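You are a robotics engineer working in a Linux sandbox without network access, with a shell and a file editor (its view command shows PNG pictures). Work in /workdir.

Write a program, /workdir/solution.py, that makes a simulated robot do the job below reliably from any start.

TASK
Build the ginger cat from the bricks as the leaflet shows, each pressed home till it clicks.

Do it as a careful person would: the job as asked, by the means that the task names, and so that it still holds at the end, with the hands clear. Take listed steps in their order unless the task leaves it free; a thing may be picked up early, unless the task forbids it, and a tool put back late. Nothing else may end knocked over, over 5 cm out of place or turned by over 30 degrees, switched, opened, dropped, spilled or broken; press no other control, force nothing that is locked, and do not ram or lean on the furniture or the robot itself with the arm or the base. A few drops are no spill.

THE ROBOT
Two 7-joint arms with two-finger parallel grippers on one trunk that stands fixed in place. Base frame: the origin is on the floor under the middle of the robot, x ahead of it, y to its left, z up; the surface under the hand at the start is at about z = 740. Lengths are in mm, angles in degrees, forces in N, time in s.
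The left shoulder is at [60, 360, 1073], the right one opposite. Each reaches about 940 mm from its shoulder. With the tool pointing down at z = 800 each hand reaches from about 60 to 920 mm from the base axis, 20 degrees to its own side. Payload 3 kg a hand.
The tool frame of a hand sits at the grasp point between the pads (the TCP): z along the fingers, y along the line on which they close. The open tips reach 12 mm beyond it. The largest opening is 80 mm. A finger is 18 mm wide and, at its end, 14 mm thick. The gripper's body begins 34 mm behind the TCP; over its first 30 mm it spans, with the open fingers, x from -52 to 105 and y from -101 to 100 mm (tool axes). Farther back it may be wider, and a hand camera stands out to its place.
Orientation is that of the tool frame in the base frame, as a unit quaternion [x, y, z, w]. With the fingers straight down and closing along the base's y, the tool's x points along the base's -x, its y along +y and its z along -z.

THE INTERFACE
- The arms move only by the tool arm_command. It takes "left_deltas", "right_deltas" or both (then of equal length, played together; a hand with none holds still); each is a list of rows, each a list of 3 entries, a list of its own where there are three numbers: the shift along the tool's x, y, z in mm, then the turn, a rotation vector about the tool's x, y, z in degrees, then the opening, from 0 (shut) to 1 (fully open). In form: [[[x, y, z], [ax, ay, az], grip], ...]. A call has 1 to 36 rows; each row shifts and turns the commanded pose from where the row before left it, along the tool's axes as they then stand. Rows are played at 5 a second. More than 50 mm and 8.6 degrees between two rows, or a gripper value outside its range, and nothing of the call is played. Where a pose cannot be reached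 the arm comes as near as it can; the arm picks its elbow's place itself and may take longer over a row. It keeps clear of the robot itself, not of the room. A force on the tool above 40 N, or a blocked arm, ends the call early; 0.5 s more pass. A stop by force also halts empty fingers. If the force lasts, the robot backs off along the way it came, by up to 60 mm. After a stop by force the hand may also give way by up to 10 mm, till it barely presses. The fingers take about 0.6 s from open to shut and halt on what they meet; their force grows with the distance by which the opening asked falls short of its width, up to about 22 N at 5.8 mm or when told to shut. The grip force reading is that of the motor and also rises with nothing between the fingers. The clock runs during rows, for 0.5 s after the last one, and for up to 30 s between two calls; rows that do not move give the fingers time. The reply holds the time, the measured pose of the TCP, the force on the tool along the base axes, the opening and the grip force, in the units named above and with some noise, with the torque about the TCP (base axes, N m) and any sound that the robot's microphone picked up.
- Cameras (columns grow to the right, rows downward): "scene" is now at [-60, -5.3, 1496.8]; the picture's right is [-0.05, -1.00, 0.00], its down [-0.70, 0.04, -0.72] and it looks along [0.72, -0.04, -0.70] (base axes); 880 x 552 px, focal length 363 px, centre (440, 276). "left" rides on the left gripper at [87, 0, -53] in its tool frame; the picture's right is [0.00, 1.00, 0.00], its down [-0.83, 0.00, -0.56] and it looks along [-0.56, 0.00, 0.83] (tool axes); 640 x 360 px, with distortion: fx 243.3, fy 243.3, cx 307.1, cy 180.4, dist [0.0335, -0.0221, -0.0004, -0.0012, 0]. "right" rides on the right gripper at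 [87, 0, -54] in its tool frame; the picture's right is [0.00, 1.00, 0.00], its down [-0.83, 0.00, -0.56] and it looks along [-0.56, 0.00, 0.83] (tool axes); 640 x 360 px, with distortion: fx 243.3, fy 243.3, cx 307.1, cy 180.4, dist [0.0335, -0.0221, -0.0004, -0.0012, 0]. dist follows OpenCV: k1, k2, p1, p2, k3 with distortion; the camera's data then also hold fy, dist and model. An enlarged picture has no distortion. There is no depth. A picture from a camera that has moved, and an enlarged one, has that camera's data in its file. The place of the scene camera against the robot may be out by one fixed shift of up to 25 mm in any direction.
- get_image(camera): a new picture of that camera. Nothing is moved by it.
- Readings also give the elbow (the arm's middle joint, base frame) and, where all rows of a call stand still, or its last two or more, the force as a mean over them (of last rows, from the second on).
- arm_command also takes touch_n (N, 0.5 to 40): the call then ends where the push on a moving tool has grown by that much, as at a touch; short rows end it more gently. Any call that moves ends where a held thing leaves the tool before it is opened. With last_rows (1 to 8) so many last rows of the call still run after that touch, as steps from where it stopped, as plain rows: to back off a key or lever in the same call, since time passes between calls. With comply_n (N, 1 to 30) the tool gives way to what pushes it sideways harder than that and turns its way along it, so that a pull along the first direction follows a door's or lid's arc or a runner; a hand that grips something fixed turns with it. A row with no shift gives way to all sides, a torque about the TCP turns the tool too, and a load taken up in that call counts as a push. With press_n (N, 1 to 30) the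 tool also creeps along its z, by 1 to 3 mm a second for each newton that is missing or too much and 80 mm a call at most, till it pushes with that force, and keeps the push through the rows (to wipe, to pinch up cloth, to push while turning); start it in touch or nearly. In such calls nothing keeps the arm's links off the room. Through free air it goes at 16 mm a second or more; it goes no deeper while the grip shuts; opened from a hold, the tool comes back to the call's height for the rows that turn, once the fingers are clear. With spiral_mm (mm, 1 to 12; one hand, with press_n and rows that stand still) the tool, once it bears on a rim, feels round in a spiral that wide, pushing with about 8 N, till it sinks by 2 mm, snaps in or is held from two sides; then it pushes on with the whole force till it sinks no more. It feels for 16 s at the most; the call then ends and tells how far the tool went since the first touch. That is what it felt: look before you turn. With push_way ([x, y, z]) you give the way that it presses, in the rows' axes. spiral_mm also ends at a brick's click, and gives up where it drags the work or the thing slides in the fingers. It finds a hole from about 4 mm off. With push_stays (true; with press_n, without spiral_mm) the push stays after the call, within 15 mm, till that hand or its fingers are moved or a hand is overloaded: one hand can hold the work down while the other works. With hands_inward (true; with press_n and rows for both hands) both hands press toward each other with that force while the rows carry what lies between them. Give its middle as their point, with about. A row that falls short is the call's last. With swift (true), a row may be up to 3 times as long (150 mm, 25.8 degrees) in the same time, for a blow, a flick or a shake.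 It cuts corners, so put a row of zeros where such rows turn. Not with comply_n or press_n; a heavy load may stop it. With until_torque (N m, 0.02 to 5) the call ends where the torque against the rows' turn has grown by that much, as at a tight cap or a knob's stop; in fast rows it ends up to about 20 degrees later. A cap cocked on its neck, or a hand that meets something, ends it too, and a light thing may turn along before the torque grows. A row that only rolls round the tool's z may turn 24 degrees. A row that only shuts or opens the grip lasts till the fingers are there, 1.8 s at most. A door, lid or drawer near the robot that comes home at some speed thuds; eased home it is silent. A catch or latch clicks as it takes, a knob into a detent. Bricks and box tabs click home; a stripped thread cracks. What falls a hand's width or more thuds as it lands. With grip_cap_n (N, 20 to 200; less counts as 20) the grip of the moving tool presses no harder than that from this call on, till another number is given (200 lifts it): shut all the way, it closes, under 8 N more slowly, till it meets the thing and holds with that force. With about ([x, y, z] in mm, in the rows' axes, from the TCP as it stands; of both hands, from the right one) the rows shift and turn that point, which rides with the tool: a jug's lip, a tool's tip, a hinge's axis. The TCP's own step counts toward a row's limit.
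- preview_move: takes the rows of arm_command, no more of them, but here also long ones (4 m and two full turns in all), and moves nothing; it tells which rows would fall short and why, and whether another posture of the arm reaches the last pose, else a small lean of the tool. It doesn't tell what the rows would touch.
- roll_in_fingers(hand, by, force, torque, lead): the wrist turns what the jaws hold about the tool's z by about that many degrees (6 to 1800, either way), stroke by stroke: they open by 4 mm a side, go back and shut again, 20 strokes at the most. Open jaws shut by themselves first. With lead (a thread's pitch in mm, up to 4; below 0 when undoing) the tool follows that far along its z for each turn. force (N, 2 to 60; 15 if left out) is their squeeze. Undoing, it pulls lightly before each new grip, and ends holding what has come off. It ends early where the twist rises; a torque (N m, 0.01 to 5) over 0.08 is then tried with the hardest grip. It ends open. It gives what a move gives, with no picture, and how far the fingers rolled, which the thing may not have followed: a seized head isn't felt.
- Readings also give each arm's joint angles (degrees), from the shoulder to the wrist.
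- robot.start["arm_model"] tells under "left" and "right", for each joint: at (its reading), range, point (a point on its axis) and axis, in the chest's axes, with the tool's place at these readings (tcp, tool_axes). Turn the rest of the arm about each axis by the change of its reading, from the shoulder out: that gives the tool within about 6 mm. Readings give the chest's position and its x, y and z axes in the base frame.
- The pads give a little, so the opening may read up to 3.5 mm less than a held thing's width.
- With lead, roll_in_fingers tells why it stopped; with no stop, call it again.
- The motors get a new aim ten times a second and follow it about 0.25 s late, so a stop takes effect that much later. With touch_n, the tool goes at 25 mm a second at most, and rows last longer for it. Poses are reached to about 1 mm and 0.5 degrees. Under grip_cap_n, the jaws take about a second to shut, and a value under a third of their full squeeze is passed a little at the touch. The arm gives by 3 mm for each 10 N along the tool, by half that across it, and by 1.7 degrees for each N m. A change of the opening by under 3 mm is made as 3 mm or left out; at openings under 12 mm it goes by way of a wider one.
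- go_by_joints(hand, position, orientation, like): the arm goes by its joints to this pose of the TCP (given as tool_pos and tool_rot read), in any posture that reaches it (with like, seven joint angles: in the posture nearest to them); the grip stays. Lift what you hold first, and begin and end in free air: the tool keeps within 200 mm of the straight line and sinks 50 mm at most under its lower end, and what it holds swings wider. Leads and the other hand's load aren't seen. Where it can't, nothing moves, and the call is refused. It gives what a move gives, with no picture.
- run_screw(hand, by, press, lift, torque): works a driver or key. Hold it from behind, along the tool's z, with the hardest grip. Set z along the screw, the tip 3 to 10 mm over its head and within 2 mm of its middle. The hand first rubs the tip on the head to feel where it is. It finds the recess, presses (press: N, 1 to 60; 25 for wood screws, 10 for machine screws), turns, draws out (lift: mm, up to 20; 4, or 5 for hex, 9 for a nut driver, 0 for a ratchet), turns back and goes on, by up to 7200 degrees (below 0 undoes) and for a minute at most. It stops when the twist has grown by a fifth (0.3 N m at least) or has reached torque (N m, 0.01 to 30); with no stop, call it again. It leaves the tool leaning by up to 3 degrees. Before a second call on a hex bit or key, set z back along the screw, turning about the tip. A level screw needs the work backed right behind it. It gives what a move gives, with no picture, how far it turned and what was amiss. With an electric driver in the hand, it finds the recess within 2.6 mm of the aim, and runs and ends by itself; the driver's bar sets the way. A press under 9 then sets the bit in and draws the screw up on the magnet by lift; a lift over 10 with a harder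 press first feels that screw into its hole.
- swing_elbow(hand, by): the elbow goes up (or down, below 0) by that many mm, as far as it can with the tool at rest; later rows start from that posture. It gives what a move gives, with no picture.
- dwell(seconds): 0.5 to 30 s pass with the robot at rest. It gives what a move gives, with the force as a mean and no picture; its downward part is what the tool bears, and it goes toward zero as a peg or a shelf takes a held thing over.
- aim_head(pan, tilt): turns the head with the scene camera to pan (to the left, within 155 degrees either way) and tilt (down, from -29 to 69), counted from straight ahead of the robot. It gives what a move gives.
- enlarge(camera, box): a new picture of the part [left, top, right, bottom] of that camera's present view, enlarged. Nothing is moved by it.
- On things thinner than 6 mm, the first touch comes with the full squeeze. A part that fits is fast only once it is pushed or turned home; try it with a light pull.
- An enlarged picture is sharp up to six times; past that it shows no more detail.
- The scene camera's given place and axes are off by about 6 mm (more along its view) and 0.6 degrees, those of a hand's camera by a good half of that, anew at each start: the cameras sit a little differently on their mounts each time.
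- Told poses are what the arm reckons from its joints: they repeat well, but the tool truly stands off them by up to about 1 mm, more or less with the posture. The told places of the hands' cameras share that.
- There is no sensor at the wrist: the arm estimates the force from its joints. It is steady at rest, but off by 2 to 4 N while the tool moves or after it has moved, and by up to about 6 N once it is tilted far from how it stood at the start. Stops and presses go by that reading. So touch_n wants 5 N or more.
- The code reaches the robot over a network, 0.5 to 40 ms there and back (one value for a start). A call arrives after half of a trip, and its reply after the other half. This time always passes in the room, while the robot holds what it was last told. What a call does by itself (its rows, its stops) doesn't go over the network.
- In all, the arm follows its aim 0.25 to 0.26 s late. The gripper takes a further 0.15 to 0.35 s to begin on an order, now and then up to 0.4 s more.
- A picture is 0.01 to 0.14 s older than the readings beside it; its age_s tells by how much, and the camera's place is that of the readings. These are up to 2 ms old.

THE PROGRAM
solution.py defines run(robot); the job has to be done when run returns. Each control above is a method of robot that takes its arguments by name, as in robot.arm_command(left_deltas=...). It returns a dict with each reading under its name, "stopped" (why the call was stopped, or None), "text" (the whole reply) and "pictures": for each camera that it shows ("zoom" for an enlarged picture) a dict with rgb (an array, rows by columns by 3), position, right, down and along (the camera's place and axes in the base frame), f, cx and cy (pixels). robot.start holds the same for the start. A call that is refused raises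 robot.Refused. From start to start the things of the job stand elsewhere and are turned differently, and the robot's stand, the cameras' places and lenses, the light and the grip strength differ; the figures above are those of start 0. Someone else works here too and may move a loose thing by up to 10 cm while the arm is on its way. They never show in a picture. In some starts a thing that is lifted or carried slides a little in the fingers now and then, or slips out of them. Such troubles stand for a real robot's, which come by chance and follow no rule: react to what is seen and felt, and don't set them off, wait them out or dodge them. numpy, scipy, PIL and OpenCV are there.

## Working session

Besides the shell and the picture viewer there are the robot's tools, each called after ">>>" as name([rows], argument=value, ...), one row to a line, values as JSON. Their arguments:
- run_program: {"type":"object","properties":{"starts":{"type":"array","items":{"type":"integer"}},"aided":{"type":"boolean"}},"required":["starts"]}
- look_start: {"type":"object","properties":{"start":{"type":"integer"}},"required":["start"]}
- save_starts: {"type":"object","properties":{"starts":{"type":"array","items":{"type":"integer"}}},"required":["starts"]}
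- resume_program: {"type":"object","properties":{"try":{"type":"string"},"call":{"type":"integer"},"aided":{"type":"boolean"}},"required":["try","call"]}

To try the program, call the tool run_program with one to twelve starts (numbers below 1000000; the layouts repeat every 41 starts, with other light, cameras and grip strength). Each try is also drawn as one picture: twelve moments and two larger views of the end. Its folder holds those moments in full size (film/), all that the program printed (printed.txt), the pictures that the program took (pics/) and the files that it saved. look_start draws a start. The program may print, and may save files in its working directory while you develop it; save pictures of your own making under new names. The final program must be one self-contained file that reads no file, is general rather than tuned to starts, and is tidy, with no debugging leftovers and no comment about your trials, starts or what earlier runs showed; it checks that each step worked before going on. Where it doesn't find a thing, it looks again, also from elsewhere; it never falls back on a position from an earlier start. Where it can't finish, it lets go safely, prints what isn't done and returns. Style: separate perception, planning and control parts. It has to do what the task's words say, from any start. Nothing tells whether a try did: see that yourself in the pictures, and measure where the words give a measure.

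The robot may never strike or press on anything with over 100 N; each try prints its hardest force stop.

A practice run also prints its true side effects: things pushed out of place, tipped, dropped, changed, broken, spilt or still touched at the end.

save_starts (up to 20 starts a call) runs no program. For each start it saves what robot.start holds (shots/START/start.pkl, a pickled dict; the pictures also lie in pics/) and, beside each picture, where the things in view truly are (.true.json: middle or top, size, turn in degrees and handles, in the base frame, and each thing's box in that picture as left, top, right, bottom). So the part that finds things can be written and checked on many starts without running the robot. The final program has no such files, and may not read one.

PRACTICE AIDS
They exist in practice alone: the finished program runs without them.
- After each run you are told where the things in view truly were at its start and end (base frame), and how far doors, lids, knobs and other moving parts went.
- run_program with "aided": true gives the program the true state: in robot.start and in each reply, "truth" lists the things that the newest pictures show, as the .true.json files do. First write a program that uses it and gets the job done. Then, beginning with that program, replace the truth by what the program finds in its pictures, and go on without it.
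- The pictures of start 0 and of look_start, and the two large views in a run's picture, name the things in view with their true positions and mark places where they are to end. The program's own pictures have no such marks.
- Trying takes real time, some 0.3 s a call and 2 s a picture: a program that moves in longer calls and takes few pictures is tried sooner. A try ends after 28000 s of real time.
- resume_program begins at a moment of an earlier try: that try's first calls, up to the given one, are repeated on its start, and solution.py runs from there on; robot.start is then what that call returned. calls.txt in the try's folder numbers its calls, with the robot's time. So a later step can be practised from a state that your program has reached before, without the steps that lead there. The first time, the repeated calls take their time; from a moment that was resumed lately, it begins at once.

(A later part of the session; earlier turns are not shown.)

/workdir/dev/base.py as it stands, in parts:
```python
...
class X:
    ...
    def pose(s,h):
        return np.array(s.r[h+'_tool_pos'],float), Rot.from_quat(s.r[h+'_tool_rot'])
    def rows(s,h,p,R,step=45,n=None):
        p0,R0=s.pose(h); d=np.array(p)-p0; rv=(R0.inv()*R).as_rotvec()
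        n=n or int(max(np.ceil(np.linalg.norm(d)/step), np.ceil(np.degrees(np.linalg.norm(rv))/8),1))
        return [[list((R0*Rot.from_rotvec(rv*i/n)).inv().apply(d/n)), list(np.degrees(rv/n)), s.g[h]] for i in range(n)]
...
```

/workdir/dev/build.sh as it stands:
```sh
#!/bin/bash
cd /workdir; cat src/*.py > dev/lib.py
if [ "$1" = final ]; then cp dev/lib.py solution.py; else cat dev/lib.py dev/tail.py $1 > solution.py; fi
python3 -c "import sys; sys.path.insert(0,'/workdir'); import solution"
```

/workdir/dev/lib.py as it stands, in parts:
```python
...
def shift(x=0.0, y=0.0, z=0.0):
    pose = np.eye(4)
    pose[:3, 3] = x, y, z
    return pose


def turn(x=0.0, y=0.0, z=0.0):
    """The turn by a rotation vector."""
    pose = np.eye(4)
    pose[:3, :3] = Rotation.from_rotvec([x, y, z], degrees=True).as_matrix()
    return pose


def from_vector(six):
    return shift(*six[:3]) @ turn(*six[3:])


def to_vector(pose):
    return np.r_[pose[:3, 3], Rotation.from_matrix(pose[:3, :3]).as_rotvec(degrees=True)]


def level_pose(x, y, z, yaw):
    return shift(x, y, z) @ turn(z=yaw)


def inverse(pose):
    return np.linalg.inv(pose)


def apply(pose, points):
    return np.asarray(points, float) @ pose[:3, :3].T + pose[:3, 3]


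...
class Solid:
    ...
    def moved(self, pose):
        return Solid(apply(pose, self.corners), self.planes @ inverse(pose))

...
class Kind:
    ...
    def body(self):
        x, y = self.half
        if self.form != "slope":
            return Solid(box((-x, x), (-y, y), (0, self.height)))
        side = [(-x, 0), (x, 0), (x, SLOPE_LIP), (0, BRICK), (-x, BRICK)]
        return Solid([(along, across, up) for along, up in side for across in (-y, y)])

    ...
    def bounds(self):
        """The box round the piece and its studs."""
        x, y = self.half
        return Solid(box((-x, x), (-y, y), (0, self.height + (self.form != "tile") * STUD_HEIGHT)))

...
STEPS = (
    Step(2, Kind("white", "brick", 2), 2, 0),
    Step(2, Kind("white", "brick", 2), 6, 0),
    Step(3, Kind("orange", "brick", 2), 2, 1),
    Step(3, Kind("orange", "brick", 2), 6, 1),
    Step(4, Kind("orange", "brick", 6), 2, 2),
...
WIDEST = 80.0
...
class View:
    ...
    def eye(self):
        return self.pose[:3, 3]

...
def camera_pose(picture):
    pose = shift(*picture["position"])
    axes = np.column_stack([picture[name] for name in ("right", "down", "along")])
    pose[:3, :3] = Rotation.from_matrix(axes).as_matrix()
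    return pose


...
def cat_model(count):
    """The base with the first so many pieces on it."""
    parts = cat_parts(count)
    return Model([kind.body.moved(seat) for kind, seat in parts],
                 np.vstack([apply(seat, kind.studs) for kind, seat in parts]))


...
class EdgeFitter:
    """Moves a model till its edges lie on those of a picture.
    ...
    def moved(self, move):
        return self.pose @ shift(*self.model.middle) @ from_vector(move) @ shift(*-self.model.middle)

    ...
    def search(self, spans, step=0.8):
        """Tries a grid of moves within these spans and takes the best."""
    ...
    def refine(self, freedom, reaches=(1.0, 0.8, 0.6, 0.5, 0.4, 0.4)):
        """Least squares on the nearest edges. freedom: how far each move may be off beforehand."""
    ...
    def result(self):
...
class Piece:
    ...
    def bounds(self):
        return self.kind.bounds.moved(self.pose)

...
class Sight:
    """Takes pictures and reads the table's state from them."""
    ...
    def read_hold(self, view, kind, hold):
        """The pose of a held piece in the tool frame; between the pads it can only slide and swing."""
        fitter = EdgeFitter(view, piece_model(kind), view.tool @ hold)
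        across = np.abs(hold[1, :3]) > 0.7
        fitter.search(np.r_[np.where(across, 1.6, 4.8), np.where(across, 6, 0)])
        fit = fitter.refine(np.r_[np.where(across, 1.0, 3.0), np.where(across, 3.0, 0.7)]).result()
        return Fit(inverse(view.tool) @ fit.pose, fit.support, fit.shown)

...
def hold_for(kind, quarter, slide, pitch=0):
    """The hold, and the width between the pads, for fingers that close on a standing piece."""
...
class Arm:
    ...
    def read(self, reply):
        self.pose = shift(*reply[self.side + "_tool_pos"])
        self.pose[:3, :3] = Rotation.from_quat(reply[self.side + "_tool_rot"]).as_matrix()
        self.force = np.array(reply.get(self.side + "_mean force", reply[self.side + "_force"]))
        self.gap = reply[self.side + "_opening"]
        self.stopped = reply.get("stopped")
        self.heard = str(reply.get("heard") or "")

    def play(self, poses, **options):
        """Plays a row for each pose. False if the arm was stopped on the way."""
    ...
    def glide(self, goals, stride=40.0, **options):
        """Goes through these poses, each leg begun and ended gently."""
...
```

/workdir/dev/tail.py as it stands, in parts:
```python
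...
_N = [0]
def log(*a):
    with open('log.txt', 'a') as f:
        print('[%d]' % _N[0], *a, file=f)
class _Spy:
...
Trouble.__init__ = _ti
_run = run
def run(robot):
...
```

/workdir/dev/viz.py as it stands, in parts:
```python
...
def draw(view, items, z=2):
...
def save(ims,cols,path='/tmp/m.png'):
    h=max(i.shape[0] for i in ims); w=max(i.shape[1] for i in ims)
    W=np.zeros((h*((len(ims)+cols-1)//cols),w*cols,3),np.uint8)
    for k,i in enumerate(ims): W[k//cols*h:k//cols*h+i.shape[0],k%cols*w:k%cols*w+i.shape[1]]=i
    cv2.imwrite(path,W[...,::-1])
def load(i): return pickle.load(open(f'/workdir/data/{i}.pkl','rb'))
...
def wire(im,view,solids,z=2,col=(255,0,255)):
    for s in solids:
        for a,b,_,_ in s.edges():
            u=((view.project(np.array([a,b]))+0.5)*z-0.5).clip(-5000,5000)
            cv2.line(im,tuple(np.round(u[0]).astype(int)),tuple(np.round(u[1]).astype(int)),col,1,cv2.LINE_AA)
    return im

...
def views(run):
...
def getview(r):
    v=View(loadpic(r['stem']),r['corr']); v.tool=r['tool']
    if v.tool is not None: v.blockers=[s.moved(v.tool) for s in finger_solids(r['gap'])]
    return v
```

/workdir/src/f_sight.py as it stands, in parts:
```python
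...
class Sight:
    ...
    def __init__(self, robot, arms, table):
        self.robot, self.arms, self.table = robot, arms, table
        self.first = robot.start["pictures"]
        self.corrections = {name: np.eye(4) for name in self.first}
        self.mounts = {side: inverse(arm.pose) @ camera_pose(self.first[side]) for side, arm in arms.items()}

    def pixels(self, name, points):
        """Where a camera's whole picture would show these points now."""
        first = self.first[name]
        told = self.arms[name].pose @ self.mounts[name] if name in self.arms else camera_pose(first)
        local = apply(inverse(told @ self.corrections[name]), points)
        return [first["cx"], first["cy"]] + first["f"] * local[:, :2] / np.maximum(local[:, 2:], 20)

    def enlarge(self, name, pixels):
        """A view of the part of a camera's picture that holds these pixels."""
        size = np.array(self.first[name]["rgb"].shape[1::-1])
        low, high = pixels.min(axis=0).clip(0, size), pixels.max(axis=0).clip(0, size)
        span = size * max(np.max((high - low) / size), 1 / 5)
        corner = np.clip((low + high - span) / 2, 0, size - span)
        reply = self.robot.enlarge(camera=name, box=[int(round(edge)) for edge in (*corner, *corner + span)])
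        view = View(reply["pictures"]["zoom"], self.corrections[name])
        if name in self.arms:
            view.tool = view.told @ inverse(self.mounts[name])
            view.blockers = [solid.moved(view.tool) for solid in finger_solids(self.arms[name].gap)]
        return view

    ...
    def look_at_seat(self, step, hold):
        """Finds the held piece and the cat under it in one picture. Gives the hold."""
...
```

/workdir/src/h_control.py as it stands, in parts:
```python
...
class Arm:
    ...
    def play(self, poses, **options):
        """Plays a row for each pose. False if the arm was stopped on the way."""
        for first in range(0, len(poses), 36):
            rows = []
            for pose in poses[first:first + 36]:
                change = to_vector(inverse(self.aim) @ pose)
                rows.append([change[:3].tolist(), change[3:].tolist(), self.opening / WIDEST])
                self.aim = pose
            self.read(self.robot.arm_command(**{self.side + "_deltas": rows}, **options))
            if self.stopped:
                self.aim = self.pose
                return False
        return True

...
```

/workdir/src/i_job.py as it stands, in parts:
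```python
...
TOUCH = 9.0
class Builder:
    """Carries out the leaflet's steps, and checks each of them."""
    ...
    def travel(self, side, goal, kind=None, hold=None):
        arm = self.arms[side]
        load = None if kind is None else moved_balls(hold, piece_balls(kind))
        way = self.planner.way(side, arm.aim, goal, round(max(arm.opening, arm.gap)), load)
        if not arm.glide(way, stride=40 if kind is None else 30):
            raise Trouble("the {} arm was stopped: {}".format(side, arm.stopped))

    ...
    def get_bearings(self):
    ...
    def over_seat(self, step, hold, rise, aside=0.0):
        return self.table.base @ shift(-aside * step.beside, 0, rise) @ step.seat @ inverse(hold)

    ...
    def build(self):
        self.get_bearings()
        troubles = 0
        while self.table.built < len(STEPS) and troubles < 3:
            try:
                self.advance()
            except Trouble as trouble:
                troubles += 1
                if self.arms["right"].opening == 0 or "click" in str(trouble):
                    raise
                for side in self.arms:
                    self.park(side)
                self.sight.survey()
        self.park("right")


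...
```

View /tmp/m.png

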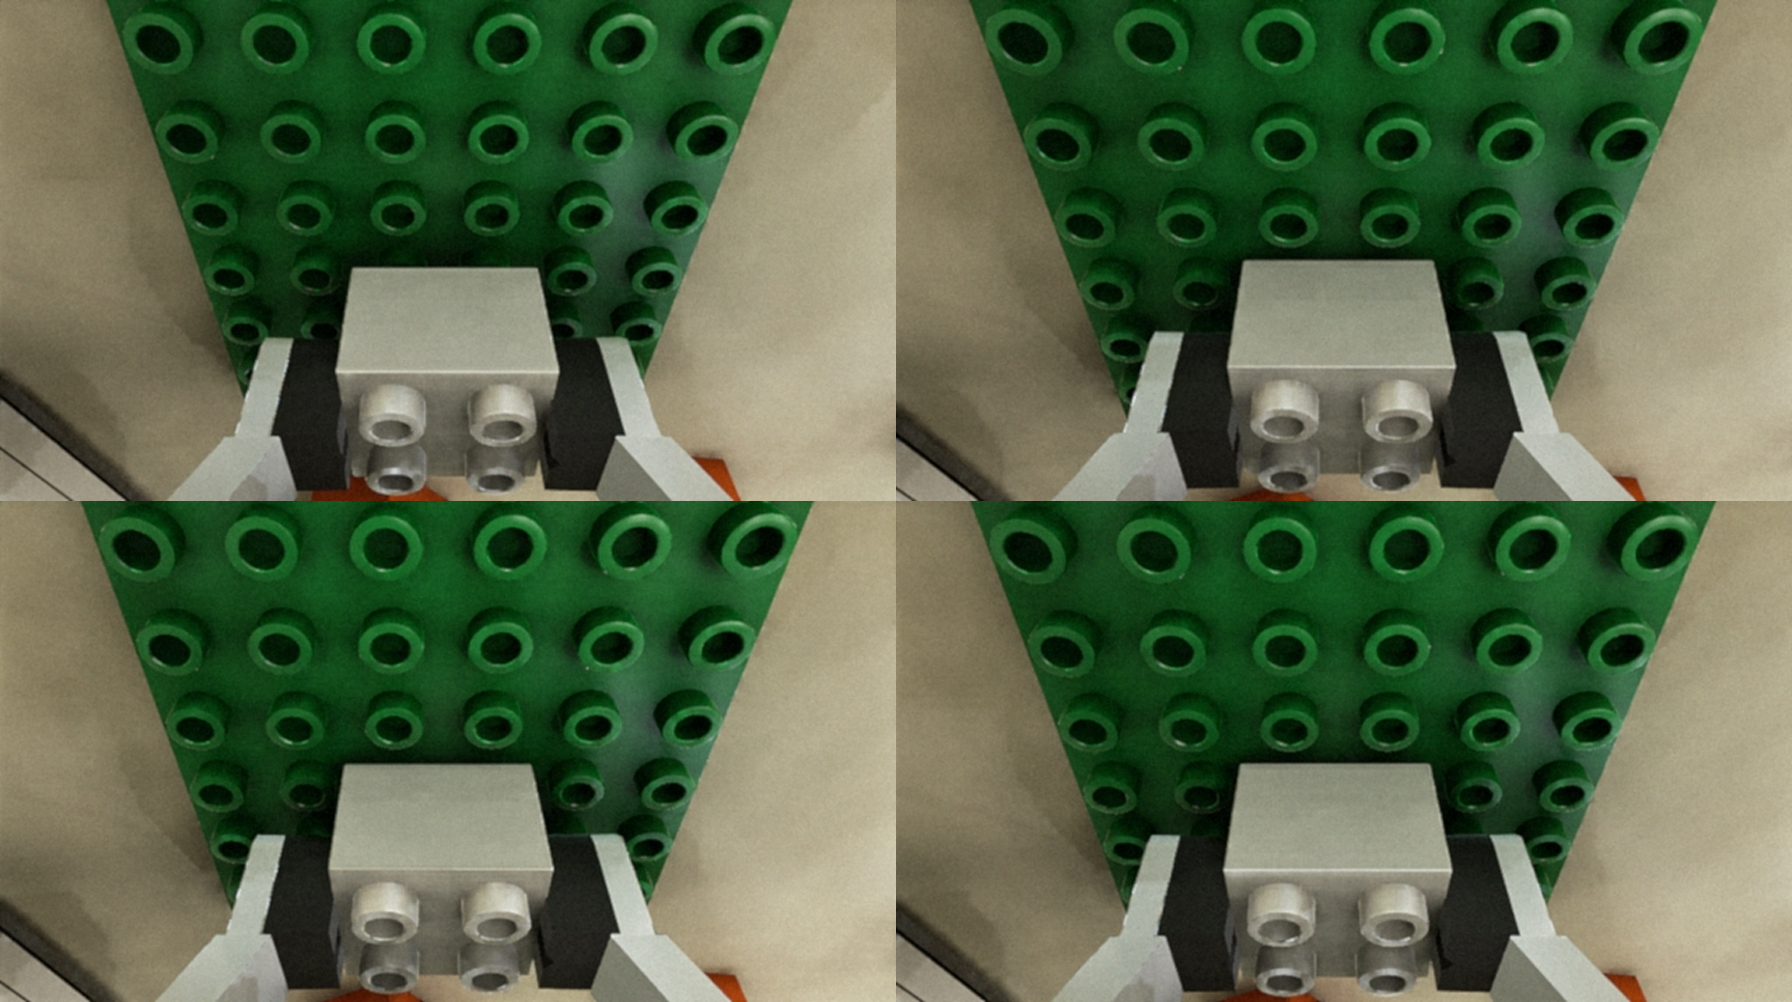

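```bash
cd /workdir && sed -n 30,42p runs/010_start0/calls.txt | cut -c1-160; cat runs/010_start0/printed.txt | head -5; cat dev/x1.py
```

```text
30 63.0 s arm_command
31 63.7 s arm_command
32 65.0 s arm_command
33 66.5 s arm_command
34 66.5 s enlarge
35 69.3 s arm_command
36 69.3 s enlarge
37 72.1 s arm_command
38 72.1 s enlarge
39 73.3 s arm_command
40 74.2 s arm_command
41 75.2 s arm_command
42 76.1 s arm_command
EXC RuntimeError('done')

_press = Builder.press
def _p(self, step, hold):
    c = _press(self, step, hold)
    try: self.sight.look_at_seat(step, hold)
    except Trouble: pass
    return c
Builder.press = _p
```

```bash
cd /workdir && python3 - <<'E'
import re
s=open('src/f_sight.py').read()
s=s.replace('''        self.first = robot.start["pictures"]
        self.corrections = {name: np.eye(4) for name in self.first}
        self.mounts = {side: inverse(arm.pose) @ camera_pose(self.first[side]) for side, arm in arms.items()}

    def pixels(self, name, points):
        """Where a camera's whole picture would show these points now."""
        first = self.first[name]
        told = self.arms[name].pose @ self.mounts[name] if name in self.arms else camera_pose(first)
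        local = apply(inverse(told @ self.corrections[name]), points)
        return [first["cx"], first["cy"]] + first["f"] * local[:, :2] / np.maximum(local[:, 2:], 20)
''','''        self.lenses, self.mounts, self.corrections = {}, {}, {}
        for name, picture in robot.start["pictures"].items():
            self.lenses[name] = picture["rgb"].shape[1::-1], (picture["cx"], picture["cy"]), picture["f"]
            self.mounts[name] = inverse(self.carrier(name)) @ camera_pose(picture)
            self.corrections[name] = np.eye(4)

    def carrier(self, name):
        return self.arms[name].pose if name in self.arms else np.eye(4)

    def pixels(self, name, points):
        """Where a camera's whole picture would show these points now."""
        _, centre, focal_length = self.lenses[name]
        local = apply(inverse(self.carrier(name) @ self.mounts[name] @ self.corrections[name]), points)
        return centre + focal_length * local[:, :2] / np.maximum(local[:, 2:], 20)
''')
s=s.replace('size = np.array(self.first[name]["rgb"].shape[1::-1])','size = np.array(self.lenses[name][0])')
open('src/f_sight.py','w').write(s)
s=open('src/i_job.py').read()
s=s.replace('''        self.get_bearings()
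        troubles = 0
''','''        self.get_bearings()
        self.work()

    def work(self):
        troubles = 0
''')
open('src/i_job.py','w').write(s)
s=open('dev/tail.py').read()
s=s[:s.index('_run = run')]
s+='''import io as _io, base64 as _b64, zlib as _zlib
class _P(_pickle.Pickler):
    def persistent_id(s, o):
        if isinstance(o, _Spy): return 'robot'
        if isinstance(o, type) and globals().get(o.__name__) is o and o.__name__ not in ('Rotation', 'ConvexHull'): return o.__name__
def checkpoint(builder, label, **extra):
    b = _io.BytesIO(); _P(b).dump((builder, extra))
    with open('states.pkl', 'ab') as f: _pickle.dump((_N[0], label, _zlib.compress(b.getvalue())), f)
    log('CHECKPOINT', label)
def _restore(blob, robot):
    class U(_pickle.Unpickler):
        def persistent_load(s, i): return robot if i == 'robot' else globals()[i]
    return U(_io.BytesIO(_zlib.decompress(blob))).load()
_advance = Builder.advance
def _adv(self):
    checkpoint(self, 'advance %d' % self.table.built); return _advance(self)
Builder.advance = _adv
_STATE = None
def _entry(builder, **extra): builder.work()
_run = run
def run(robot):
    try:
        if _STATE:
            _N[0] = _STATE[0]; builder, extra = _restore(_b64.b64decode(_STATE[1]), _Spy(robot)); _entry(builder, **extra)
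        else: _run(_Spy(robot))
    except Exception as e:
        log(_tb.format_exc()); print('EXC', repr(e))
'''
open('dev/tail.py','w').write(s)
open('dev/state.py','w').write('''#!/usr/bin/env python3
import sys,pickle,glob,base64
d=glob.glob(f'/workdir/runs/{sys.argv[1]}*')[0]; S=[]
with open(d+'/states.pkl','rb') as f:
    while True:
        try: S.append(pickle.load(f))
        except EOFError: break
if len(sys.argv)<3: print(d,[(n,l) for n,l,_ in S])
else:
    n,l,b=[s for s in S if str(s[0])==sys.argv[2] or s[1]==sys.argv[2]][0]
    open('/workdir/dev/S.py','w').write(f'\\n_STATE = ({n}, {base64.b64encode(b)!r})\\n'); print(d.split('/')[-1],n,l)
''')
E
chmod +x dev/state.py
sed -i 's/dev\/tail.py \$1/dev\/tail.py "$@"/' dev/build.sh
cat > dev/x3.py <<'E'

def _lu(self, step, hold):
    arm = self.arms["right"]
    self.travel("right", self.over_seat(step, hold, 40, 3), step.kind, hold)
    hold = self.sight.look_at_seat(step, hold)
    arm.glide([self.over_seat(step, hold, rise, 2) for rise in (30, 12)], stride=5, touch_n=TOUCH)
    hold = self.sight.look_at_seat(step, hold)
    checkpoint(self, 'over', hold=hold)
    # repeatability of descents with shifted aims
    rng=np.random.default_rng(0)
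    for k in range(12):
        d=rng.uniform(-1.5,1.5,2)
        g=shift(*d,0)@self.over_seat(step, hold, 6)
        arm.glide([shift(z=8)@g], stride=8)
        arm.glide([g], stride=3)
        log('DESC', d, to_vector(inverse(g)@arm.pose), arm.pose[:3,3]-g[:3,3])
    arm.glide([self.over_seat(step, hold, 12)], stride=5)
    arm.glide([self.over_seat(step, hold, 5)], stride=3)
    self.sight.look_at_seat(step, hold)
    r=self.arms['right'].robot.arm_command(right_deltas=[[[0,0,0],[0,0,0],0]]*10, press_n=18, spiral_mm=3)
    log(r['text']); arm.read(r)
    self.sight.look_at_seat(step, hold)
    raise RuntimeError('done')
Builder.line_up = _lu
E
dev/build.sh dev/x3.py
```

```text
(no output)
```

>>> run_program(starts=[0])

```text
start 0: the program ran to its end; ended at 125 s after 67 calls; force stops 0; side effects: brick cat is still touched; picture: runs/011_start0/film.png
truly, at the start (base frame, mm): green base plate middle [766.0, -110.0, 745.0], turned -93.0 degrees; white two-by-two brick middle [625.0, -206.0, 752.0], turned 93.0 degrees; white two-by-two brick middle [712.0, -402.0, 752.0], turned -93.0 degrees; orange two-by-two brick middle [605.0, -432.0, 752.0], turned -69.0 degrees; orange two-by-two brick middle [791.0, 29.0, 752.0], turned -58.0 degrees; orange two-by-six brick middle [792.0, -345.0, 752.0], turned 94.0 degrees; orange two-by-three brick middle [614.0, -19.0, 752.0], turned -99.0 degrees; brown two-by-two brick middle [755.0, -244.0, 752.0], turned -88.0 degrees; white two-by-two brick middle [663.0, -317.0, 752.0], turned 100.0 degrees; orange two-by-two building tile middle [616.0, -367.0, 743.0], turned 84.0 degrees; red two-by-two building plate middle [609.0, -265.0, 745.0], turned -78.0 degrees; brown one-by-two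 brick middle [575.0, -167.0, 752.0], turned -76.0 degrees; white two-by-four brick middle [719.0, 178.0, 752.0], turned -78.0 degrees; orange one-by-two brick middle [698.0, 24.0, 752.0], turned -101.0 degrees; orange two-by-two brick middle [795.0, 118.0, 752.0], turned 87.0 degrees; green one-by-two brick middle [606.0, 118.0, 752.0], turned -82.0 degrees
truly, at the end (base frame, mm): green base plate middle [771.0, -109.0, 745.0], turned -92.0 degrees; white two-by-two brick middle [773.0, -77.0, 758.0], turned 88.0 degrees; white two-by-two brick middle [712.0, -402.0, 752.0], turned -93.0 degrees; orange two-by-two brick middle [605.0, -432.0, 752.0], turned -69.0 degrees; orange two-by-two brick middle [791.0, 29.0, 752.0], turned -58.0 degrees; orange two-by-six brick middle [792.0, -345.0, 752.0], turned 94.0 degrees; orange two-by-three brick middle [614.0, -19.0, 752.0], turned -99.0 degrees; brown two-by-two brick middle [755.0, -244.0, 752.0], turned -88.0 degrees; white two-by-two brick middle [663.0, -317.0, 752.0], turned 100.0 degrees; orange two-by-two building tile middle [616.0, -367.0, 743.0], turned 84.0 degrees; red two-by-two building plate middle [609.0, -265.0, 745.0], turned -78.0 degrees; brown one-by-two brick middle [575.0, -167.0, 752.0], turned -76.0 degrees; white two-by-four brick middle [719.0, 178.0, 752.0], turned -78.0 degrees; orange one-by-two brick middle [698.0, 24.0, 752.0], turned -101.0 degrees; orange two-by-two brick middle [795.0, 118.0, 752.0], turned 87.0 degrees; green one-by-two brick middle [606.0, 118.0, 752.0], turned -82.0 degrees
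EXC RuntimeError('done')
```

```bash
cd /workdir && grep -A100 "CHECKPOINT over" runs/011_start0/log.txt | cut -c1-220 | grep -v "cmd r [2-5] " | head -60; grep "seat:" runs/011_start0/log.txt
```

```text
[38] CHECKPOINT over
[40] DESC [ 0.41 -0.69] [-0.73  0.4   0.01  0.26 -0.13  0.15] [-0.36  0.75 -0.01]
[42] DESC [-1.38 -1.45] [-0.82 -0.09 -0.39 -0.06 -0.12  0.15] [0.13 0.81 0.39]
[44] DESC [0.94 1.24] [-0.54 -0.29  0.21  0.02 -0.04  0.15] [ 0.31  0.52 -0.21]
[46] DESC [0.32 0.69] [-0.99 -0.38 -0.09 -0.06 -0.12  0.15] [0.43 0.97 0.09]
[48] DESC [0.13 1.31] [-0.35 -0.    0.31 -0.06 -0.12  0.15] [ 0.02  0.35 -0.31]
[50] DESC [ 0.95 -1.49] [-0.42  0.62 -0.09 -0.06 -0.12  0.15] [-0.59  0.45  0.09]
[52] DESC [ 1.07 -1.4 ] [-0.44  0.34  0.31 -0.06 -0.12  0.15] [-0.32  0.46 -0.31]
[54] DESC [ 0.69 -0.97] [-0.53  0.06  0.51 -0.06 -0.12  0.15] [-0.04  0.53 -0.51]
[56] DESC [1.09 0.12] [-0.73  0.08  0.01 -0.06 -0.12  0.15] [-0.04  0.73 -0.01]
[58] DESC [-0.6  -0.23] [-1.19  0.11  0.41 -0.06 -0.12  0.15] [-0.05  1.19 -0.41]
[60] DESC [-1.42 -1.13] [-1.19 -0.1   0.11 -0.06 -0.12  0.15] [ 0.17  1.19 -0.11]
[62] DESC [0.51 0.44] [-0.52 -0.01 -0.19 -0.06 -0.12  0.15] [0.04 0.52 0.19]
[65]   read_hold -> <fit [-0.47 -0.02 18.29 -0.18  0.12 -0.02] sup 0.73 shown 0.90>
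[65]   seat: base moved [ 0.1   0.14  0.03 -0.01 -0.    0.02] base [ 766.9  -110.47  740.34  -92.79   -0.13   -0.1 ] piece rel seat [-1.21  0.06  5.   -0.05  0.32 -0.27]
[66]    cmd r 10 t125 [772.9  -76.5  765.    87.73   0.16  -0.17] F [0.01, -0.27, 8.86] o 31.1 21.9 {'press_n': 18, 'spiral_mm': 3} stopped in row 10 (right hand): it sank and bears again, or is held from two sides; the 
[66] clock: 125.3
left_tool_pos: [469.0, 519.7, 1000.2]
left_tool_rot: [0.0, 1.0, 0.001, -0.002]
left_force: [0.3, -1.5, 0.6]
left_mean force: [0.12, -0.49, -0.15]
left_ft_torque: [0.24, 0.26, 0.03]
left_opening: 80.1
left_grip_force: 0.0
left_joint angles: [-31.2, -13.2, 9.9, 144.5, 2.8, 48.7, -23.5]
left_elbow: [73.1, 351.2, 1399.2]
right_tool_pos: [772.9, -76.5, 765.0]
right_tool_rot: [-0.693, 0.721, 0.0, 0.002]
right_force: [-1.2, -0.1, 1.4]
right_mean force: [0.01, -0.27, 8.86]
right_ft_torque: [-0.04, -0.11, -0.08]
right_opening: 31.1
right_grip_force: 21.9
right_joint angles: [10.0, 66.5, 19.0, 61.5, -21.2, 54.9, -57.4]
right_elbow: [371.0, -278.0, 1128.0]
right joints allow a turn about the tool's z of: [190.0, -160.0]
the right tool went since the first touch: [3.3, 1.1, -4.2]
chest position: [-0.1, 0.0, 1072.7]
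chest axes: [[1.0, 0.0, -0.0001], [0.0, 1.0, 0.0], [0.0001, 0.0, 1.0]]
head pan, tilt: [-2.9, 44.1]
heard: click
stopped in row 10 (right hand): it sank and bears again, or is held from two sides; the commanded pose is now the measured one
[67]   read_hold -> <fit [-0.42  0.1  18.26 -0.43  0.06  0.29] sup 0.66 shown 0.79>
[67]   seat: base moved [-1.66  5.44 -0.17  0.14 -0.1   0.6 ] base [ 772.42 -109.07  740.16  -92.19   -0.03    0.04] piece rel seat [-1.05 -0.8   0.17 -0.17  0.2   0.34]
[67] Traceback (most recent call last):
  File "solution.py", line 1496, in run
    else: _run(_Spy(robot))
          ~~~~^^^^^^^^^^^^^
  File "solution.py", line 1400, in run
    Builder(robot).build()
    ~~~~~~~~~~~~~~~~~~~~^^
  File "solution.py", line 1382, in build
    self.work()
    ~~~~~~~~~^^
  File "solution.py", line 1388, in work
    self.advance()
    ~~~~~~~~~~~~^^
  File "solution.py", line 1487, in _adv
    checkpoint(self, 'advance %d' % self.table.built); return _advance(self)
                                                              ~~~~~~~~^^^^^^
[36]   seat: base moved [ 0.45  0.11  0.1  -0.01  0.06  0.03] base [ 766.79 -110.58  740.2   -92.84   -0.06   -0.01] piece rel seat [-0.03  0.12 39.97  0.23 -0.28 -0.19]
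[38]   seat: base moved [-0.21 -0.03  0.1  -0.08  0.07  0.03] base [ 766.77 -110.37  740.31  -92.81   -0.13   -0.09] piece rel seat [-0.27  0.22 12.39  0.26 -0.04 -0.15]
[65]   seat: base moved [ 0.1   0.14  0.03 -0.01 -0.    0.02] base [ 766.9  -110.47  740.34  -92.79   -0.13   -0.1 ] piece rel seat [-1.21  0.06  5.   -0.05  0.32 -0.27]
[67]   seat: base moved [-1.66  5.44 -0.17  0.14 -0.1   0.6 ] base [ 772.42 -109.07  740.16  -92.19   -0.03    0.04] piece rel seat [-1.05 -0.8   0.17 -0.17  0.2   0.34]
```

```bash
cd /workdir && cat > dev/t14.py <<'E'
from viz import *
import sys
R=views('011')
K=STEPS[0].kind; hold=hold_for(K,2,0)[0]
ims=[]
for n in (67,):
    r=R[n]; v=getview(r); h=Sight.read_hold(None,v,K,hold)
    v2=getview(r); v2.blockers.append(K.bounds.moved(v.tool@h.pose))
    c=EdgeFitter(v2,cat_model(0),level_pose(772.4,-109,740,-92.2)).search((5,5,0,0,0,2)).refine((9,9,1,.3,.3,9)).result()
    print(to_vector(inverse(c.pose@STEPS[0].seat)@v.tool@h.pose),c.support)
    im=draw(v2,[(cat_model(0),c.pose)],2.8); 
    wire(im,v,[K.body.moved(c.pose@STEPS[0].seat)],2.8)
    ims.append(im)
save(ims,1)
E
cd dev && python3 t14.py
```

```text
[-0.61 -0.11 -0.05 -0.19  0.42  0.25] 0.8464342845038563
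```

View /tmp/m.png

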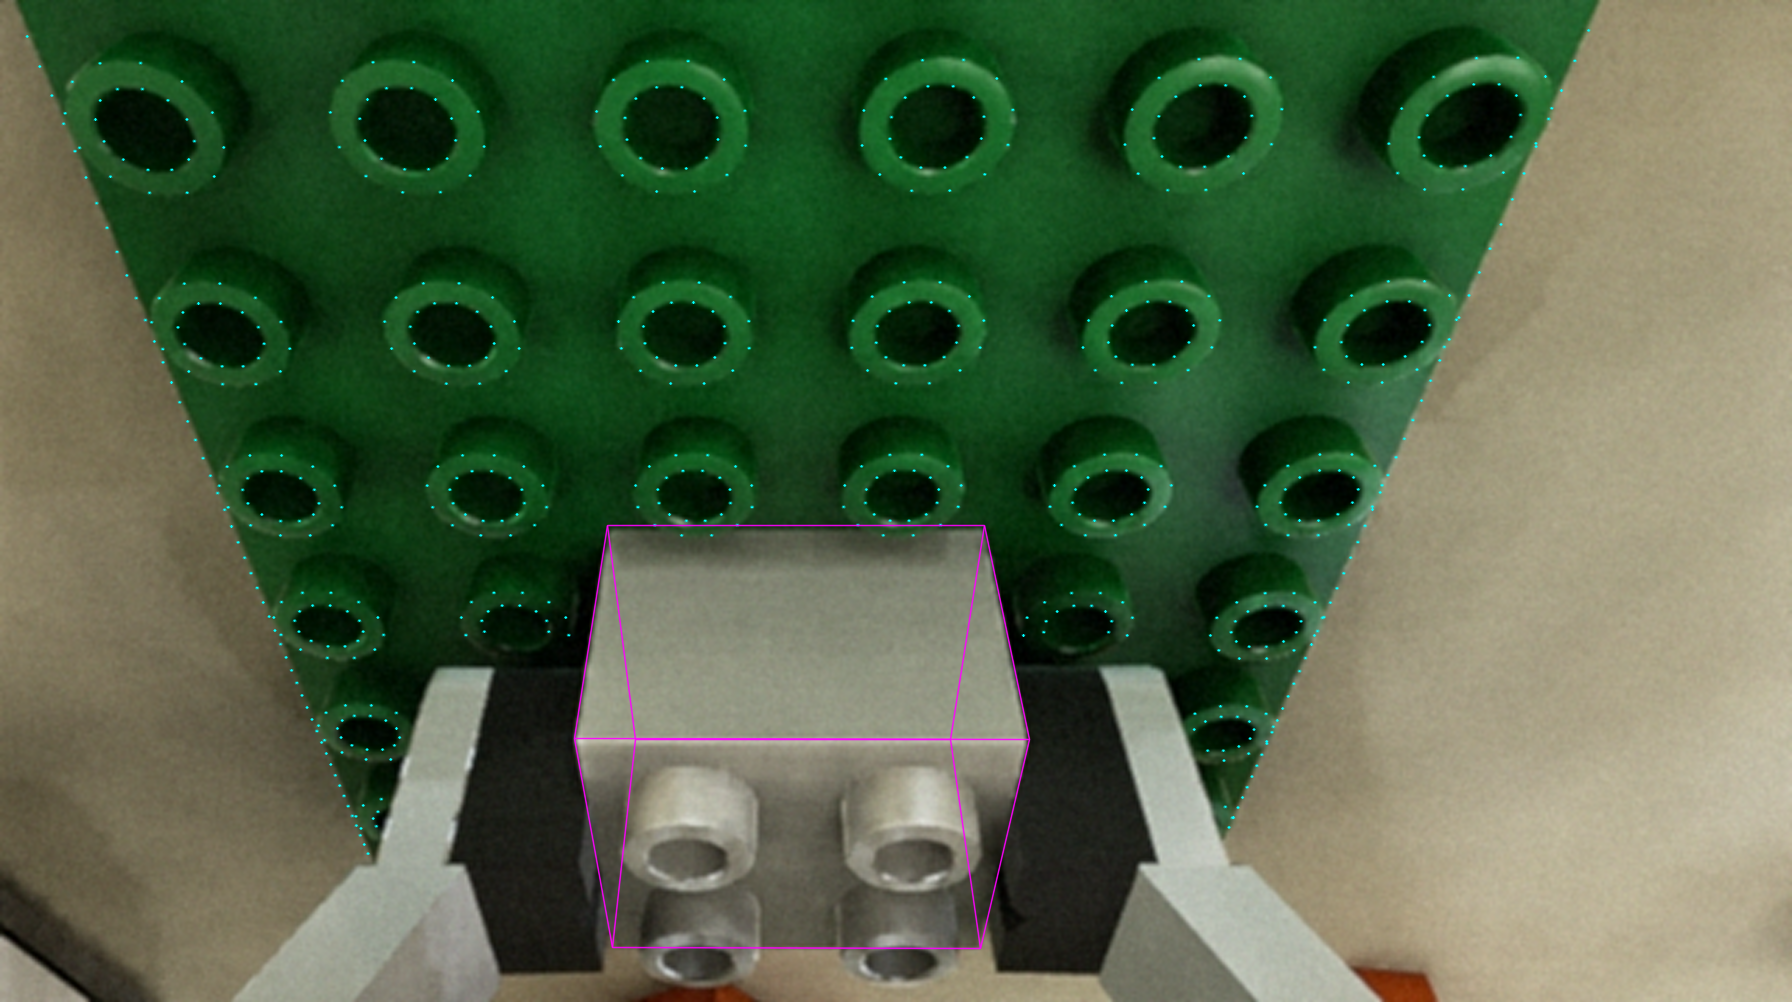

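```bash
cd /workdir && cat > dev/x4.py <<'E'

def _entry(self, hold):
    arm = self.arms["right"]; step=STEPS[0]
    rng=np.random.default_rng(0)
    def A(g): arm.play([shift(3,3,6)@g, shift(4,4,8)@g, shift(4,4,8)@g, shift(2,2,5)@g, shift(0,0,3)@g, shift(0,0,1.5)@g, g, g])
    def B(g): arm.play([shift(0,0,6)@g]+[shift(a*np.cos(t),a*np.sin(t),z)@g for a,t,z in zip(np.linspace(3,0.3,12),np.arange(12)*np.pi/2,np.linspace(8,1,12))]+[g,g])
    def C(g): arm.play([shift(0,0,6)@g]+[shift(a*np.cos(t),a*np.sin(t),z)@g@turn(*(0.4*a*np.array([np.cos(t+1),np.sin(t+1),np.cos(t+2)]))) for a,t,z in zip(np.linspace(3,0.1,16),np.arange(16)*np.pi/2,np.linspace(8,1,16))]+[g,g])
    def D(g): arm.play([shift(0,0,6)@g, shift(4,4,12)@g@turn(1.5,1.5,1.5), shift(4,4,12)@g@turn(1.5,1.5,1.5), shift(2,2,7)@g@turn(.7,.7,.7), shift(0,0,3)@g, shift(0,0,1.5)@g, g, g])
    def E(g): arm.play([shift(0,0,z)@g for z in (15,40,40,25,12,6,3,1.5,0,0)])
    for name,f in zip('ABCDE',(A,B,C,D,E)):
        out=[]
        for k in range(10):
            g=shift(*rng.uniform(-1.5,1.5,2),0)@self.over_seat(step, hold, 10)
            f(g); out.append(np.r_[arm.pose[:3,3]-g[:3,3], to_vector(inverse(g)@arm.pose)[3:]])
        log('RES',name,np.mean(out,0),np.std(out,0))
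E
dev/state.py 011 over && dev/build.sh dev/S.py dev/x4.py
```

```text
011_start0 38 over
```

>>> resume_program(try="011_start0", call=38)

```text
start 0: the program ran to its end; ended at 219 s after 50 calls; force stops 0; side effects: brick cat is still touched; picture: runs/012_start0/film.png
truly, at the start (base frame, mm): green base plate middle [766.0, -110.0, 745.0], turned -93.0 degrees; white two-by-two brick middle [625.0, -206.0, 752.0], turned 93.0 degrees; white two-by-two brick middle [712.0, -402.0, 752.0], turned -93.0 degrees; orange two-by-two brick middle [605.0, -432.0, 752.0], turned -69.0 degrees; orange two-by-two brick middle [791.0, 29.0, 752.0], turned -58.0 degrees; orange two-by-six brick middle [792.0, -345.0, 752.0], turned 94.0 degrees; orange two-by-three brick middle [614.0, -19.0, 752.0], turned -99.0 degrees; brown two-by-two brick middle [755.0, -244.0, 752.0], turned -88.0 degrees; white two-by-two brick middle [663.0, -317.0, 752.0], turned 100.0 degrees; orange two-by-two building tile middle [616.0, -367.0, 743.0], turned 84.0 degrees; red two-by-two building plate middle [609.0, -265.0, 745.0], turned -78.0 degrees; brown one-by-two brick middle [575.0, -167.0, 752.0], turned -76.0 degrees; white two-by-four brick middle [719.0, 178.0, 752.0], turned -78.0 degrees; orange one-by-two brick middle [698.0, 24.0, 752.0], turned -101.0 degrees; orange two-by-two brick middle [795.0, 118.0, 752.0], turned 87.0 degrees; green one-by-two brick middle [606.0, 118.0, 752.0], turned -82.0 degrees
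truly, at the end (base frame, mm): green base plate middle [766.0, -110.0, 745.0], turned -93.0 degrees; white two-by-two brick middle [769.0, -75.0, 770.0], turned 87.0 degrees; white two-by-two brick middle [712.0, -402.0, 752.0], turned -93.0 degrees; orange two-by-two brick middle [605.0, -432.0, 752.0], turned -69.0 degrees; orange two-by-two brick middle [791.0, 29.0, 752.0], turned -58.0 degrees; orange two-by-six brick middle [792.0, -345.0, 752.0], turned 94.0 degrees; orange two-by-three brick middle [614.0, -19.0, 752.0], turned -99.0 degrees; brown two-by-two brick middle [755.0, -244.0, 752.0], turned -88.0 degrees; white two-by-two brick middle [663.0, -317.0, 752.0], turned 100.0 degrees; orange two-by-two building tile middle [616.0, -367.0, 743.0], turned 84.0 degrees; red two-by-two building plate middle [609.0, -265.0, 745.0], turned -78.0 degrees; brown one-by-two brick middle [575.0, -167.0, 752.0], turned -76.0 degrees; white two-by-four brick middle [719.0, 178.0, 752.0], turned -78.0 degrees; orange one-by-two brick middle [698.0, 24.0, 752.0], turned -101.0 degrees; orange two-by-two brick middle [795.0, 118.0, 752.0], turned 87.0 degrees; green one-by-two brick middle [606.0, 118.0, 752.0], turned -82.0 degrees
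```

```bash
cd /workdir && grep RES $(ls -d runs/* | tail -1)/log.txt
```

```text
[48] RES A [-0.15  0.82 -0.02  0.26 -0.04  0.15] [0.2  0.38 0.11 0.   0.08 0.  ]
[58] RES B [-0.03  1.31  1.78 -0.09 -0.08  0.07] [0.42 0.27 0.92 0.04 0.04 0.  ]
[68] RES C [ 0.13  2.21  2.42 -0.04  0.16 -0.02] [0.25 0.43 0.56 0.09 0.14 0.16]
[78] RES D [0.03 2.68 1.6  0.05 0.2  0.1 ] [0.27 0.33 0.31 0.1  0.14 0.11]
[88] RES E [0.   2.93 1.63 0.04 0.28 0.19] [0.21 0.29 0.27 0.09 0.07 0.04]
```

```bash
cd /workdir && python3 - <<'E'
s=open('src/h_control.py').read()
s=s.replace('''                change = to_vector(inverse(self.aim) @ pose)
                rows.append([change[:3].tolist(), change[3:].tolist(), self.opening / WIDEST])
                self.aim = pose
''','''                change = to_vector(inverse(self.aim) @ pose).round(1)
                rows.append([change[:3].tolist(), change[3:].tolist(), round(self.opening / WIDEST, 2)])
                self.aim = self.aim @ from_vector(change)
''')
open('src/h_control.py','w').write(s)
E
dev/build.sh dev/S.py dev/x4.py
```

```text
(no output)
```

>>> resume_program(try="011_start0", call=38)

```text
start 0: the program ran to its end; ended at 219 s after 50 calls; force stops 0; side effects: brick cat is still touched; picture: runs/013_start0/film.png
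truly, at the start (base frame, mm): green base plate middle [766.0, -110.0, 745.0], turned -93.0 degrees; white two-by-two brick middle [625.0, -206.0, 752.0], turned 93.0 degrees; white two-by-two brick middle [712.0, -402.0, 752.0], turned -93.0 degrees; orange two-by-two brick middle [605.0, -432.0, 752.0], turned -69.0 degrees; orange two-by-two brick middle [791.0, 29.0, 752.0], turned -58.0 degrees; orange two-by-six brick middle [792.0, -345.0, 752.0], turned 94.0 degrees; orange two-by-three brick middle [614.0, -19.0, 752.0], turned -99.0 degrees; brown two-by-two brick middle [755.0, -244.0, 752.0], turned -88.0 degrees; white two-by-two brick middle [663.0, -317.0, 752.0], turned 100.0 degrees; orange two-by-two building tile middle [616.0, -367.0, 743.0], turned 84.0 degrees; red two-by-two building plate middle [609.0, -265.0, 745.0], turned -78.0 degrees; brown one-by-two brick middle [575.0, -167.0, 752.0], turned -76.0 degrees; white two-by-four brick middle [719.0, 178.0, 752.0], turned -78.0 degrees; orange one-by-two brick middle [698.0, 24.0, 752.0], turned -101.0 degrees; orange two-by-two brick middle [795.0, 118.0, 752.0], turned 87.0 degrees; green one-by-two brick middle [606.0, 118.0, 752.0], turned -82.0 degrees
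truly, at the end (base frame, mm): green base plate middle [768.0, -105.0, 745.0], turned -94.0 degrees; white two-by-two brick middle [771.0, -73.0, 758.0], turned 86.0 degrees; white two-by-two brick middle [712.0, -402.0, 752.0], turned -93.0 degrees; orange two-by-two brick middle [605.0, -432.0, 752.0], turned -69.0 degrees; orange two-by-two brick middle [791.0, 29.0, 752.0], turned -58.0 degrees; orange two-by-six brick middle [792.0, -345.0, 752.0], turned 94.0 degrees; orange two-by-three brick middle [614.0, -19.0, 752.0], turned -99.0 degrees; brown two-by-two brick middle [755.0, -244.0, 752.0], turned -88.0 degrees; white two-by-two brick middle [663.0, -317.0, 752.0], turned 100.0 degrees; orange two-by-two building tile middle [616.0, -367.0, 743.0], turned 84.0 degrees; red two-by-two building plate middle [609.0, -265.0, 745.0], turned -78.0 degrees; brown one-by-two brick middle [575.0, -167.0, 752.0], turned -76.0 degrees; white two-by-four brick middle [719.0, 178.0, 752.0], turned -78.0 degrees; orange one-by-two brick middle [698.0, 24.0, 752.0], turned -101.0 degrees; orange two-by-two brick middle [795.0, 118.0, 752.0], turned 87.0 degrees; green one-by-two brick middle [606.0, 118.0, 752.0], turned -82.0 degrees
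```

```bash
cd /workdir && grep RES $(ls -d runs/* | tail -1)/log.txt
```

```text
[48] RES A [ 0.12  0.43  0.04  0.26 -0.04  0.15] [0.28 0.24 0.24 0.   0.08 0.  ]
[58] RES B [ 1.2   0.64  6.12  0.2  -0.16  0.15] [0.31 0.2  0.71 0.13 0.08 0.  ]
[68] RES C [ 0.81  0.72  4.92  0.28  0.08 -0.15] [0.19 0.19 0.42 0.08 0.12 0.15]
[78] RES D [0.71 0.8  3.84 0.22 0.03 0.1 ] [0.17 0.3  0.36 0.12 0.1  0.1 ]
[88] RES E [ 0.85  0.78  3.13  0.06 -0.06 -0.03] [0.14 0.23 0.12 0.04 0.05 0.03]
```

```bash
cd /workdir && head -32 runs/013_start0/log.txt | cut -c1-230;  head -24 runs/012_start0/log.txt | cut -c1-130
```

```text
[39]    cmd r 8 t74 [769.1  -79.4  775.2   86.76   0.16  -0.17] F [0.3, 0.4, 1.2] o 31.1 21.6   
[40]    cmd r 8 t77 [767.5  -80.2  775.5   86.76   0.32  -0.17] F [-0.3, -0.1, 1.0] o 31.1 21.5   
[41]    cmd r 8 t79 [769.4  -77.3  775.    86.76   0.16  -0.17] F [0.6, 0.9, 0.0] o 31.1 21.9   
[42]    cmd r 8 t81 [769.   -78.2  775.1   86.76   0.32  -0.17] F [-0.5, 0.8, -0.7] o 31.1 22.1   
[43]    cmd r 8 t83 [768.3  -77.4  775.1   86.76   0.32  -0.17] F [0.0, 0.7, 0.8] o 31.1 21.8   
[44]    cmd r 8 t85 [769.3  -79.7  775.    86.76   0.32  -0.17] F [0.3, -1.0, 1.3] o 31.1 22.3   
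[45]    cmd r 8 t87 [769.2  -79.9  774.7   86.76   0.16  -0.17] F [-0.2, 0.6, 1.4] o 31.1 21.6   
[46]    cmd r 8 t89 [769.1  -79.4  775.4   86.76   0.16  -0.17] F [0.2, -0.2, 0.9] o 31.1 22.1   
[47]    cmd r 8 t92 [769.2  -78.5  775.5   86.76   0.32  -0.17] F [0.4, 0.7, -0.1] o 31.1 21.6   
[48]    cmd r 8 t94 [768.3  -78.3  775.    86.76   0.16  -0.17] F [0.6, -0.1, 0.7] o 31.1 22.0   
[48] RES A [ 0.12  0.43  0.04  0.26 -0.04  0.15] [0.28 0.24 0.24 0.   0.08 0.  ]
[49]    cmd r 15 t97 [768.   -79.3  782.4   86.76   0.31  -0.33] F [-2.0, -2.2, 11.9] o 24.5 22.4   
[50]    cmd r 15 t101 [770.4  -77.7  782.2   86.76   0.31  -0.33] F [-2.6, -1.5, 13.1] o 24.5 21.5   
[51]    cmd r 15 t104 [770.7  -79.   782.3   86.76   0.25   0.07] F [-3.0, -1.2, 11.5] o 24.5 22.2   
[52]    cmd r 15 t108 [771.   -76.6  780.7   86.76   0.4   -0.09] F [-2.5, -2.2, 11.1] o 24.5 21.8   
[53]    cmd r 15 t111 [769.9  -78.   781.    86.76   0.4   -0.09] F [-1.5, -1.5, 8.6] o 24.5 22.0   
[54]    cmd r 15 t115 [770.   -78.9  780.7   86.76   0.32  -0.01] F [-0.6, -0.7, 7.9] o 24.5 21.8   
[55]    cmd r 15 t118 [768.2  -77.5  781.    86.76   0.48  -0.18] F [0.2, 0.2, 8.4] o 24.5 21.7   
[56]    cmd r 15 t122 [769.5  -79.1  780.6   86.76   0.32  -0.01] F [0.4, -0.3, 8.1] o 24.5 21.6   
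[57]    cmd r 15 t125 [769.5  -77.2  780.7   86.76   0.32  -0.01] F [-1.2, -1.0, 8.2] o 24.5 22.0   
[58]    cmd r 15 t129 [770.6  -78.6  780.7   86.76   0.48  -0.18] F [-0.4, 0.2, 8.8] o 24.5 21.9   
[58] RES B [ 1.2   0.64  6.12  0.2  -0.16  0.15] [0.31 0.2  0.71 0.13 0.08 0.  ]
[59]    cmd r 19 t133 [769.2  -78.6  780.5   87.     0.24  -0.25] F [-0.8, 0.1, 7.9] o 24.5 22.4   
[60]    cmd r 19 t138 [769.7  -78.8  780.5   86.92   0.16  -0.  ] F [-0.2, -2.0, 9.0] o 24.5 21.9   
[61]    cmd r 19 t142 [768.7  -76.9  780.4   86.92   0.4   -0.25] F [-0.1, 0.7, 8.4] o 24.5 22.3   
[62]    cmd r 19 t146 [768.7  -77.7  780.3   86.92   0.07  -0.25] F [-0.8, -1.3, 9.6] o 24.5 22.2   
[63]    cmd r 19 t150 [767.7  -77.3  780.3   86.92   0.07  -0.25] F [-1.4, -1.0, 8.5] o 24.5 21.5   
[64]    cmd r 19 t155 [770.1  -79.1  780.    86.92   0.07  -0.25] F [-1.4, -1.4, 9.1] o 24.5 22.1   
[65]    cmd r 19 t159 [770.3  -79.4  779.8   87.25  -0.    -0.16] F [-1.7, -1.4, 8.3] o 24.5 22.3   
[66]    cmd r 19 t164 [768.8  -79.2  779.8   87.25  -0.    -0.16] F [-1.4, -0.3, 7.5] o 24.5 21.7   
[67]    cmd r 19 t168 [768.8  -77.6  779.3   87.25  -0.    -0.16] F [-1.3, -2.2, 6.8] o 24.5 22.4   
[68]    cmd r 19 t172 [768.3  -80.   779.4   87.25   0.08  -0.08] F [0.3, -1.4, 7.3] o 24.5 22.1   
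[39]    cmd r 8 t74 [769.   -79.4  775.1   86.76   0.16  -0.17] F [0.2, 0.1, 1.2] o 31.1 22.5   
[40]    cmd r 8 t77 [766.7  -79.9  775.    86.76   0.32  -0.17] F [-0.3, -0.1, 1.4] o 31.1 21.7   
[41]    cmd r 8 t79 [769.3  -77.3  775.1   86.76   0.16  -0.17] F [0.7, 0.9, 0.2] o 31.1 22.0   
[42]    cmd r 8 t81 [768.4  -77.7  775.3   86.76   0.32  -0.17] F [-0.5, 0.5, -0.5] o 31.1 22.1   
[43]    cmd r 8 t83 [768.3  -76.9  775.1   86.76   0.16  -0.17] F [0.1, 1.1, 1.0] o 31.1 22.0   
[44]    cmd r 8 t85 [769.4  -79.2  775.    86.76   0.16  -0.17] F [0.4, -0.2, 1.3] o 31.1 22.2   
[45]    cmd r 8 t87 [769.1  -79.4  775.2   86.76   0.32  -0.17] F [-0.5, 0.8, 1.7] o 31.1 22.0   
[46]    cmd r 8 t89 [768.9  -79.2  774.9   86.76   0.16  -0.17] F [0.0, -0.1, 1.2] o 31.1 22.0   
[47]    cmd r 8 t92 [769.3  -77.7  775.2   86.76   0.32  -0.17] F [0.4, 0.9, 0.1] o 31.1 22.3   
[48]    cmd r 8 t94 [767.3  -77.7  775.    86.76   0.32  -0.17] F [1.2, 0.8, 0.4] o 31.1 21.7   
[48] RES A [-0.15  0.82 -0.02  0.26 -0.04  0.15] [0.2  0.38 0.11 0.   0.08 0.  ]
[49]    cmd r 15 t97 [767.1  -78.7  775.8   86.84   0.33   0.15] F [0.5, -0.5, 1.2] o 31.1 21.8   
[50]    cmd r 15 t101 [768.   -77.4  775.5   86.84   0.25   0.24] F [-0.4, -0.9, 0.3] o 31.1 22.4   
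[51]    cmd r 15 t104 [768.3  -78.4  776.2   86.84   0.25   0.24] F [-0.4, -0.6, 1.2] o 31.1 22.3   
[52]    cmd r 15 t108 [769.7  -75.8  776.4   86.84   0.33   0.15] F [-0.2, -0.1, 1.3] o 31.1 22.1   
[53]    cmd r 15 t111 [768.8  -77.6  776.7   86.84   0.33   0.15] F [1.0, -0.7, 0.7] o 31.1 22.0   
[54]    cmd r 15 t115 [769.2  -78.   776.9   86.84   0.33   0.15] F [0.9, 0.1, 1.1] o 31.1 21.8   
[55]    cmd r 15 t118 [767.1  -77.1  777.4   86.84   0.33   0.15] F [0.4, -0.6, 1.2] o 31.1 22.3   
[56]    cmd r 15 t122 [769.2  -78.2  777.8   86.84   0.25   0.24] F [0.0, 0.2, 0.5] o 31.1 22.0   
[57]    cmd r 15 t125 [768.2  -76.3  777.6   86.84   0.33   0.15] F [0.3, 0.3, 1.1] o 31.1 22.0   
[58]    cmd r 15 t129 [769.9  -77.7  778.6   86.84   0.25   0.24] F [-0.6, -0.8, 0.1] o 31.1 22.0   
[58] RES B [-0.03  1.31  1.78 -0.09 -0.08  0.07] [0.42 0.27 0.92 0.04 0.04 0.  ]
[59]    cmd r 19 t133 [768.8  -77.7  777.8   87.25   0.08   0.08] F [-0.1, 0.5, 1.3] o 31.1 21.5   
[60]    cmd r 19 t138 [769.   -77.5  778.6   86.92   0.25   0.07] F [1.2, -0.4, 2.0] o 31.1 21.9   
```

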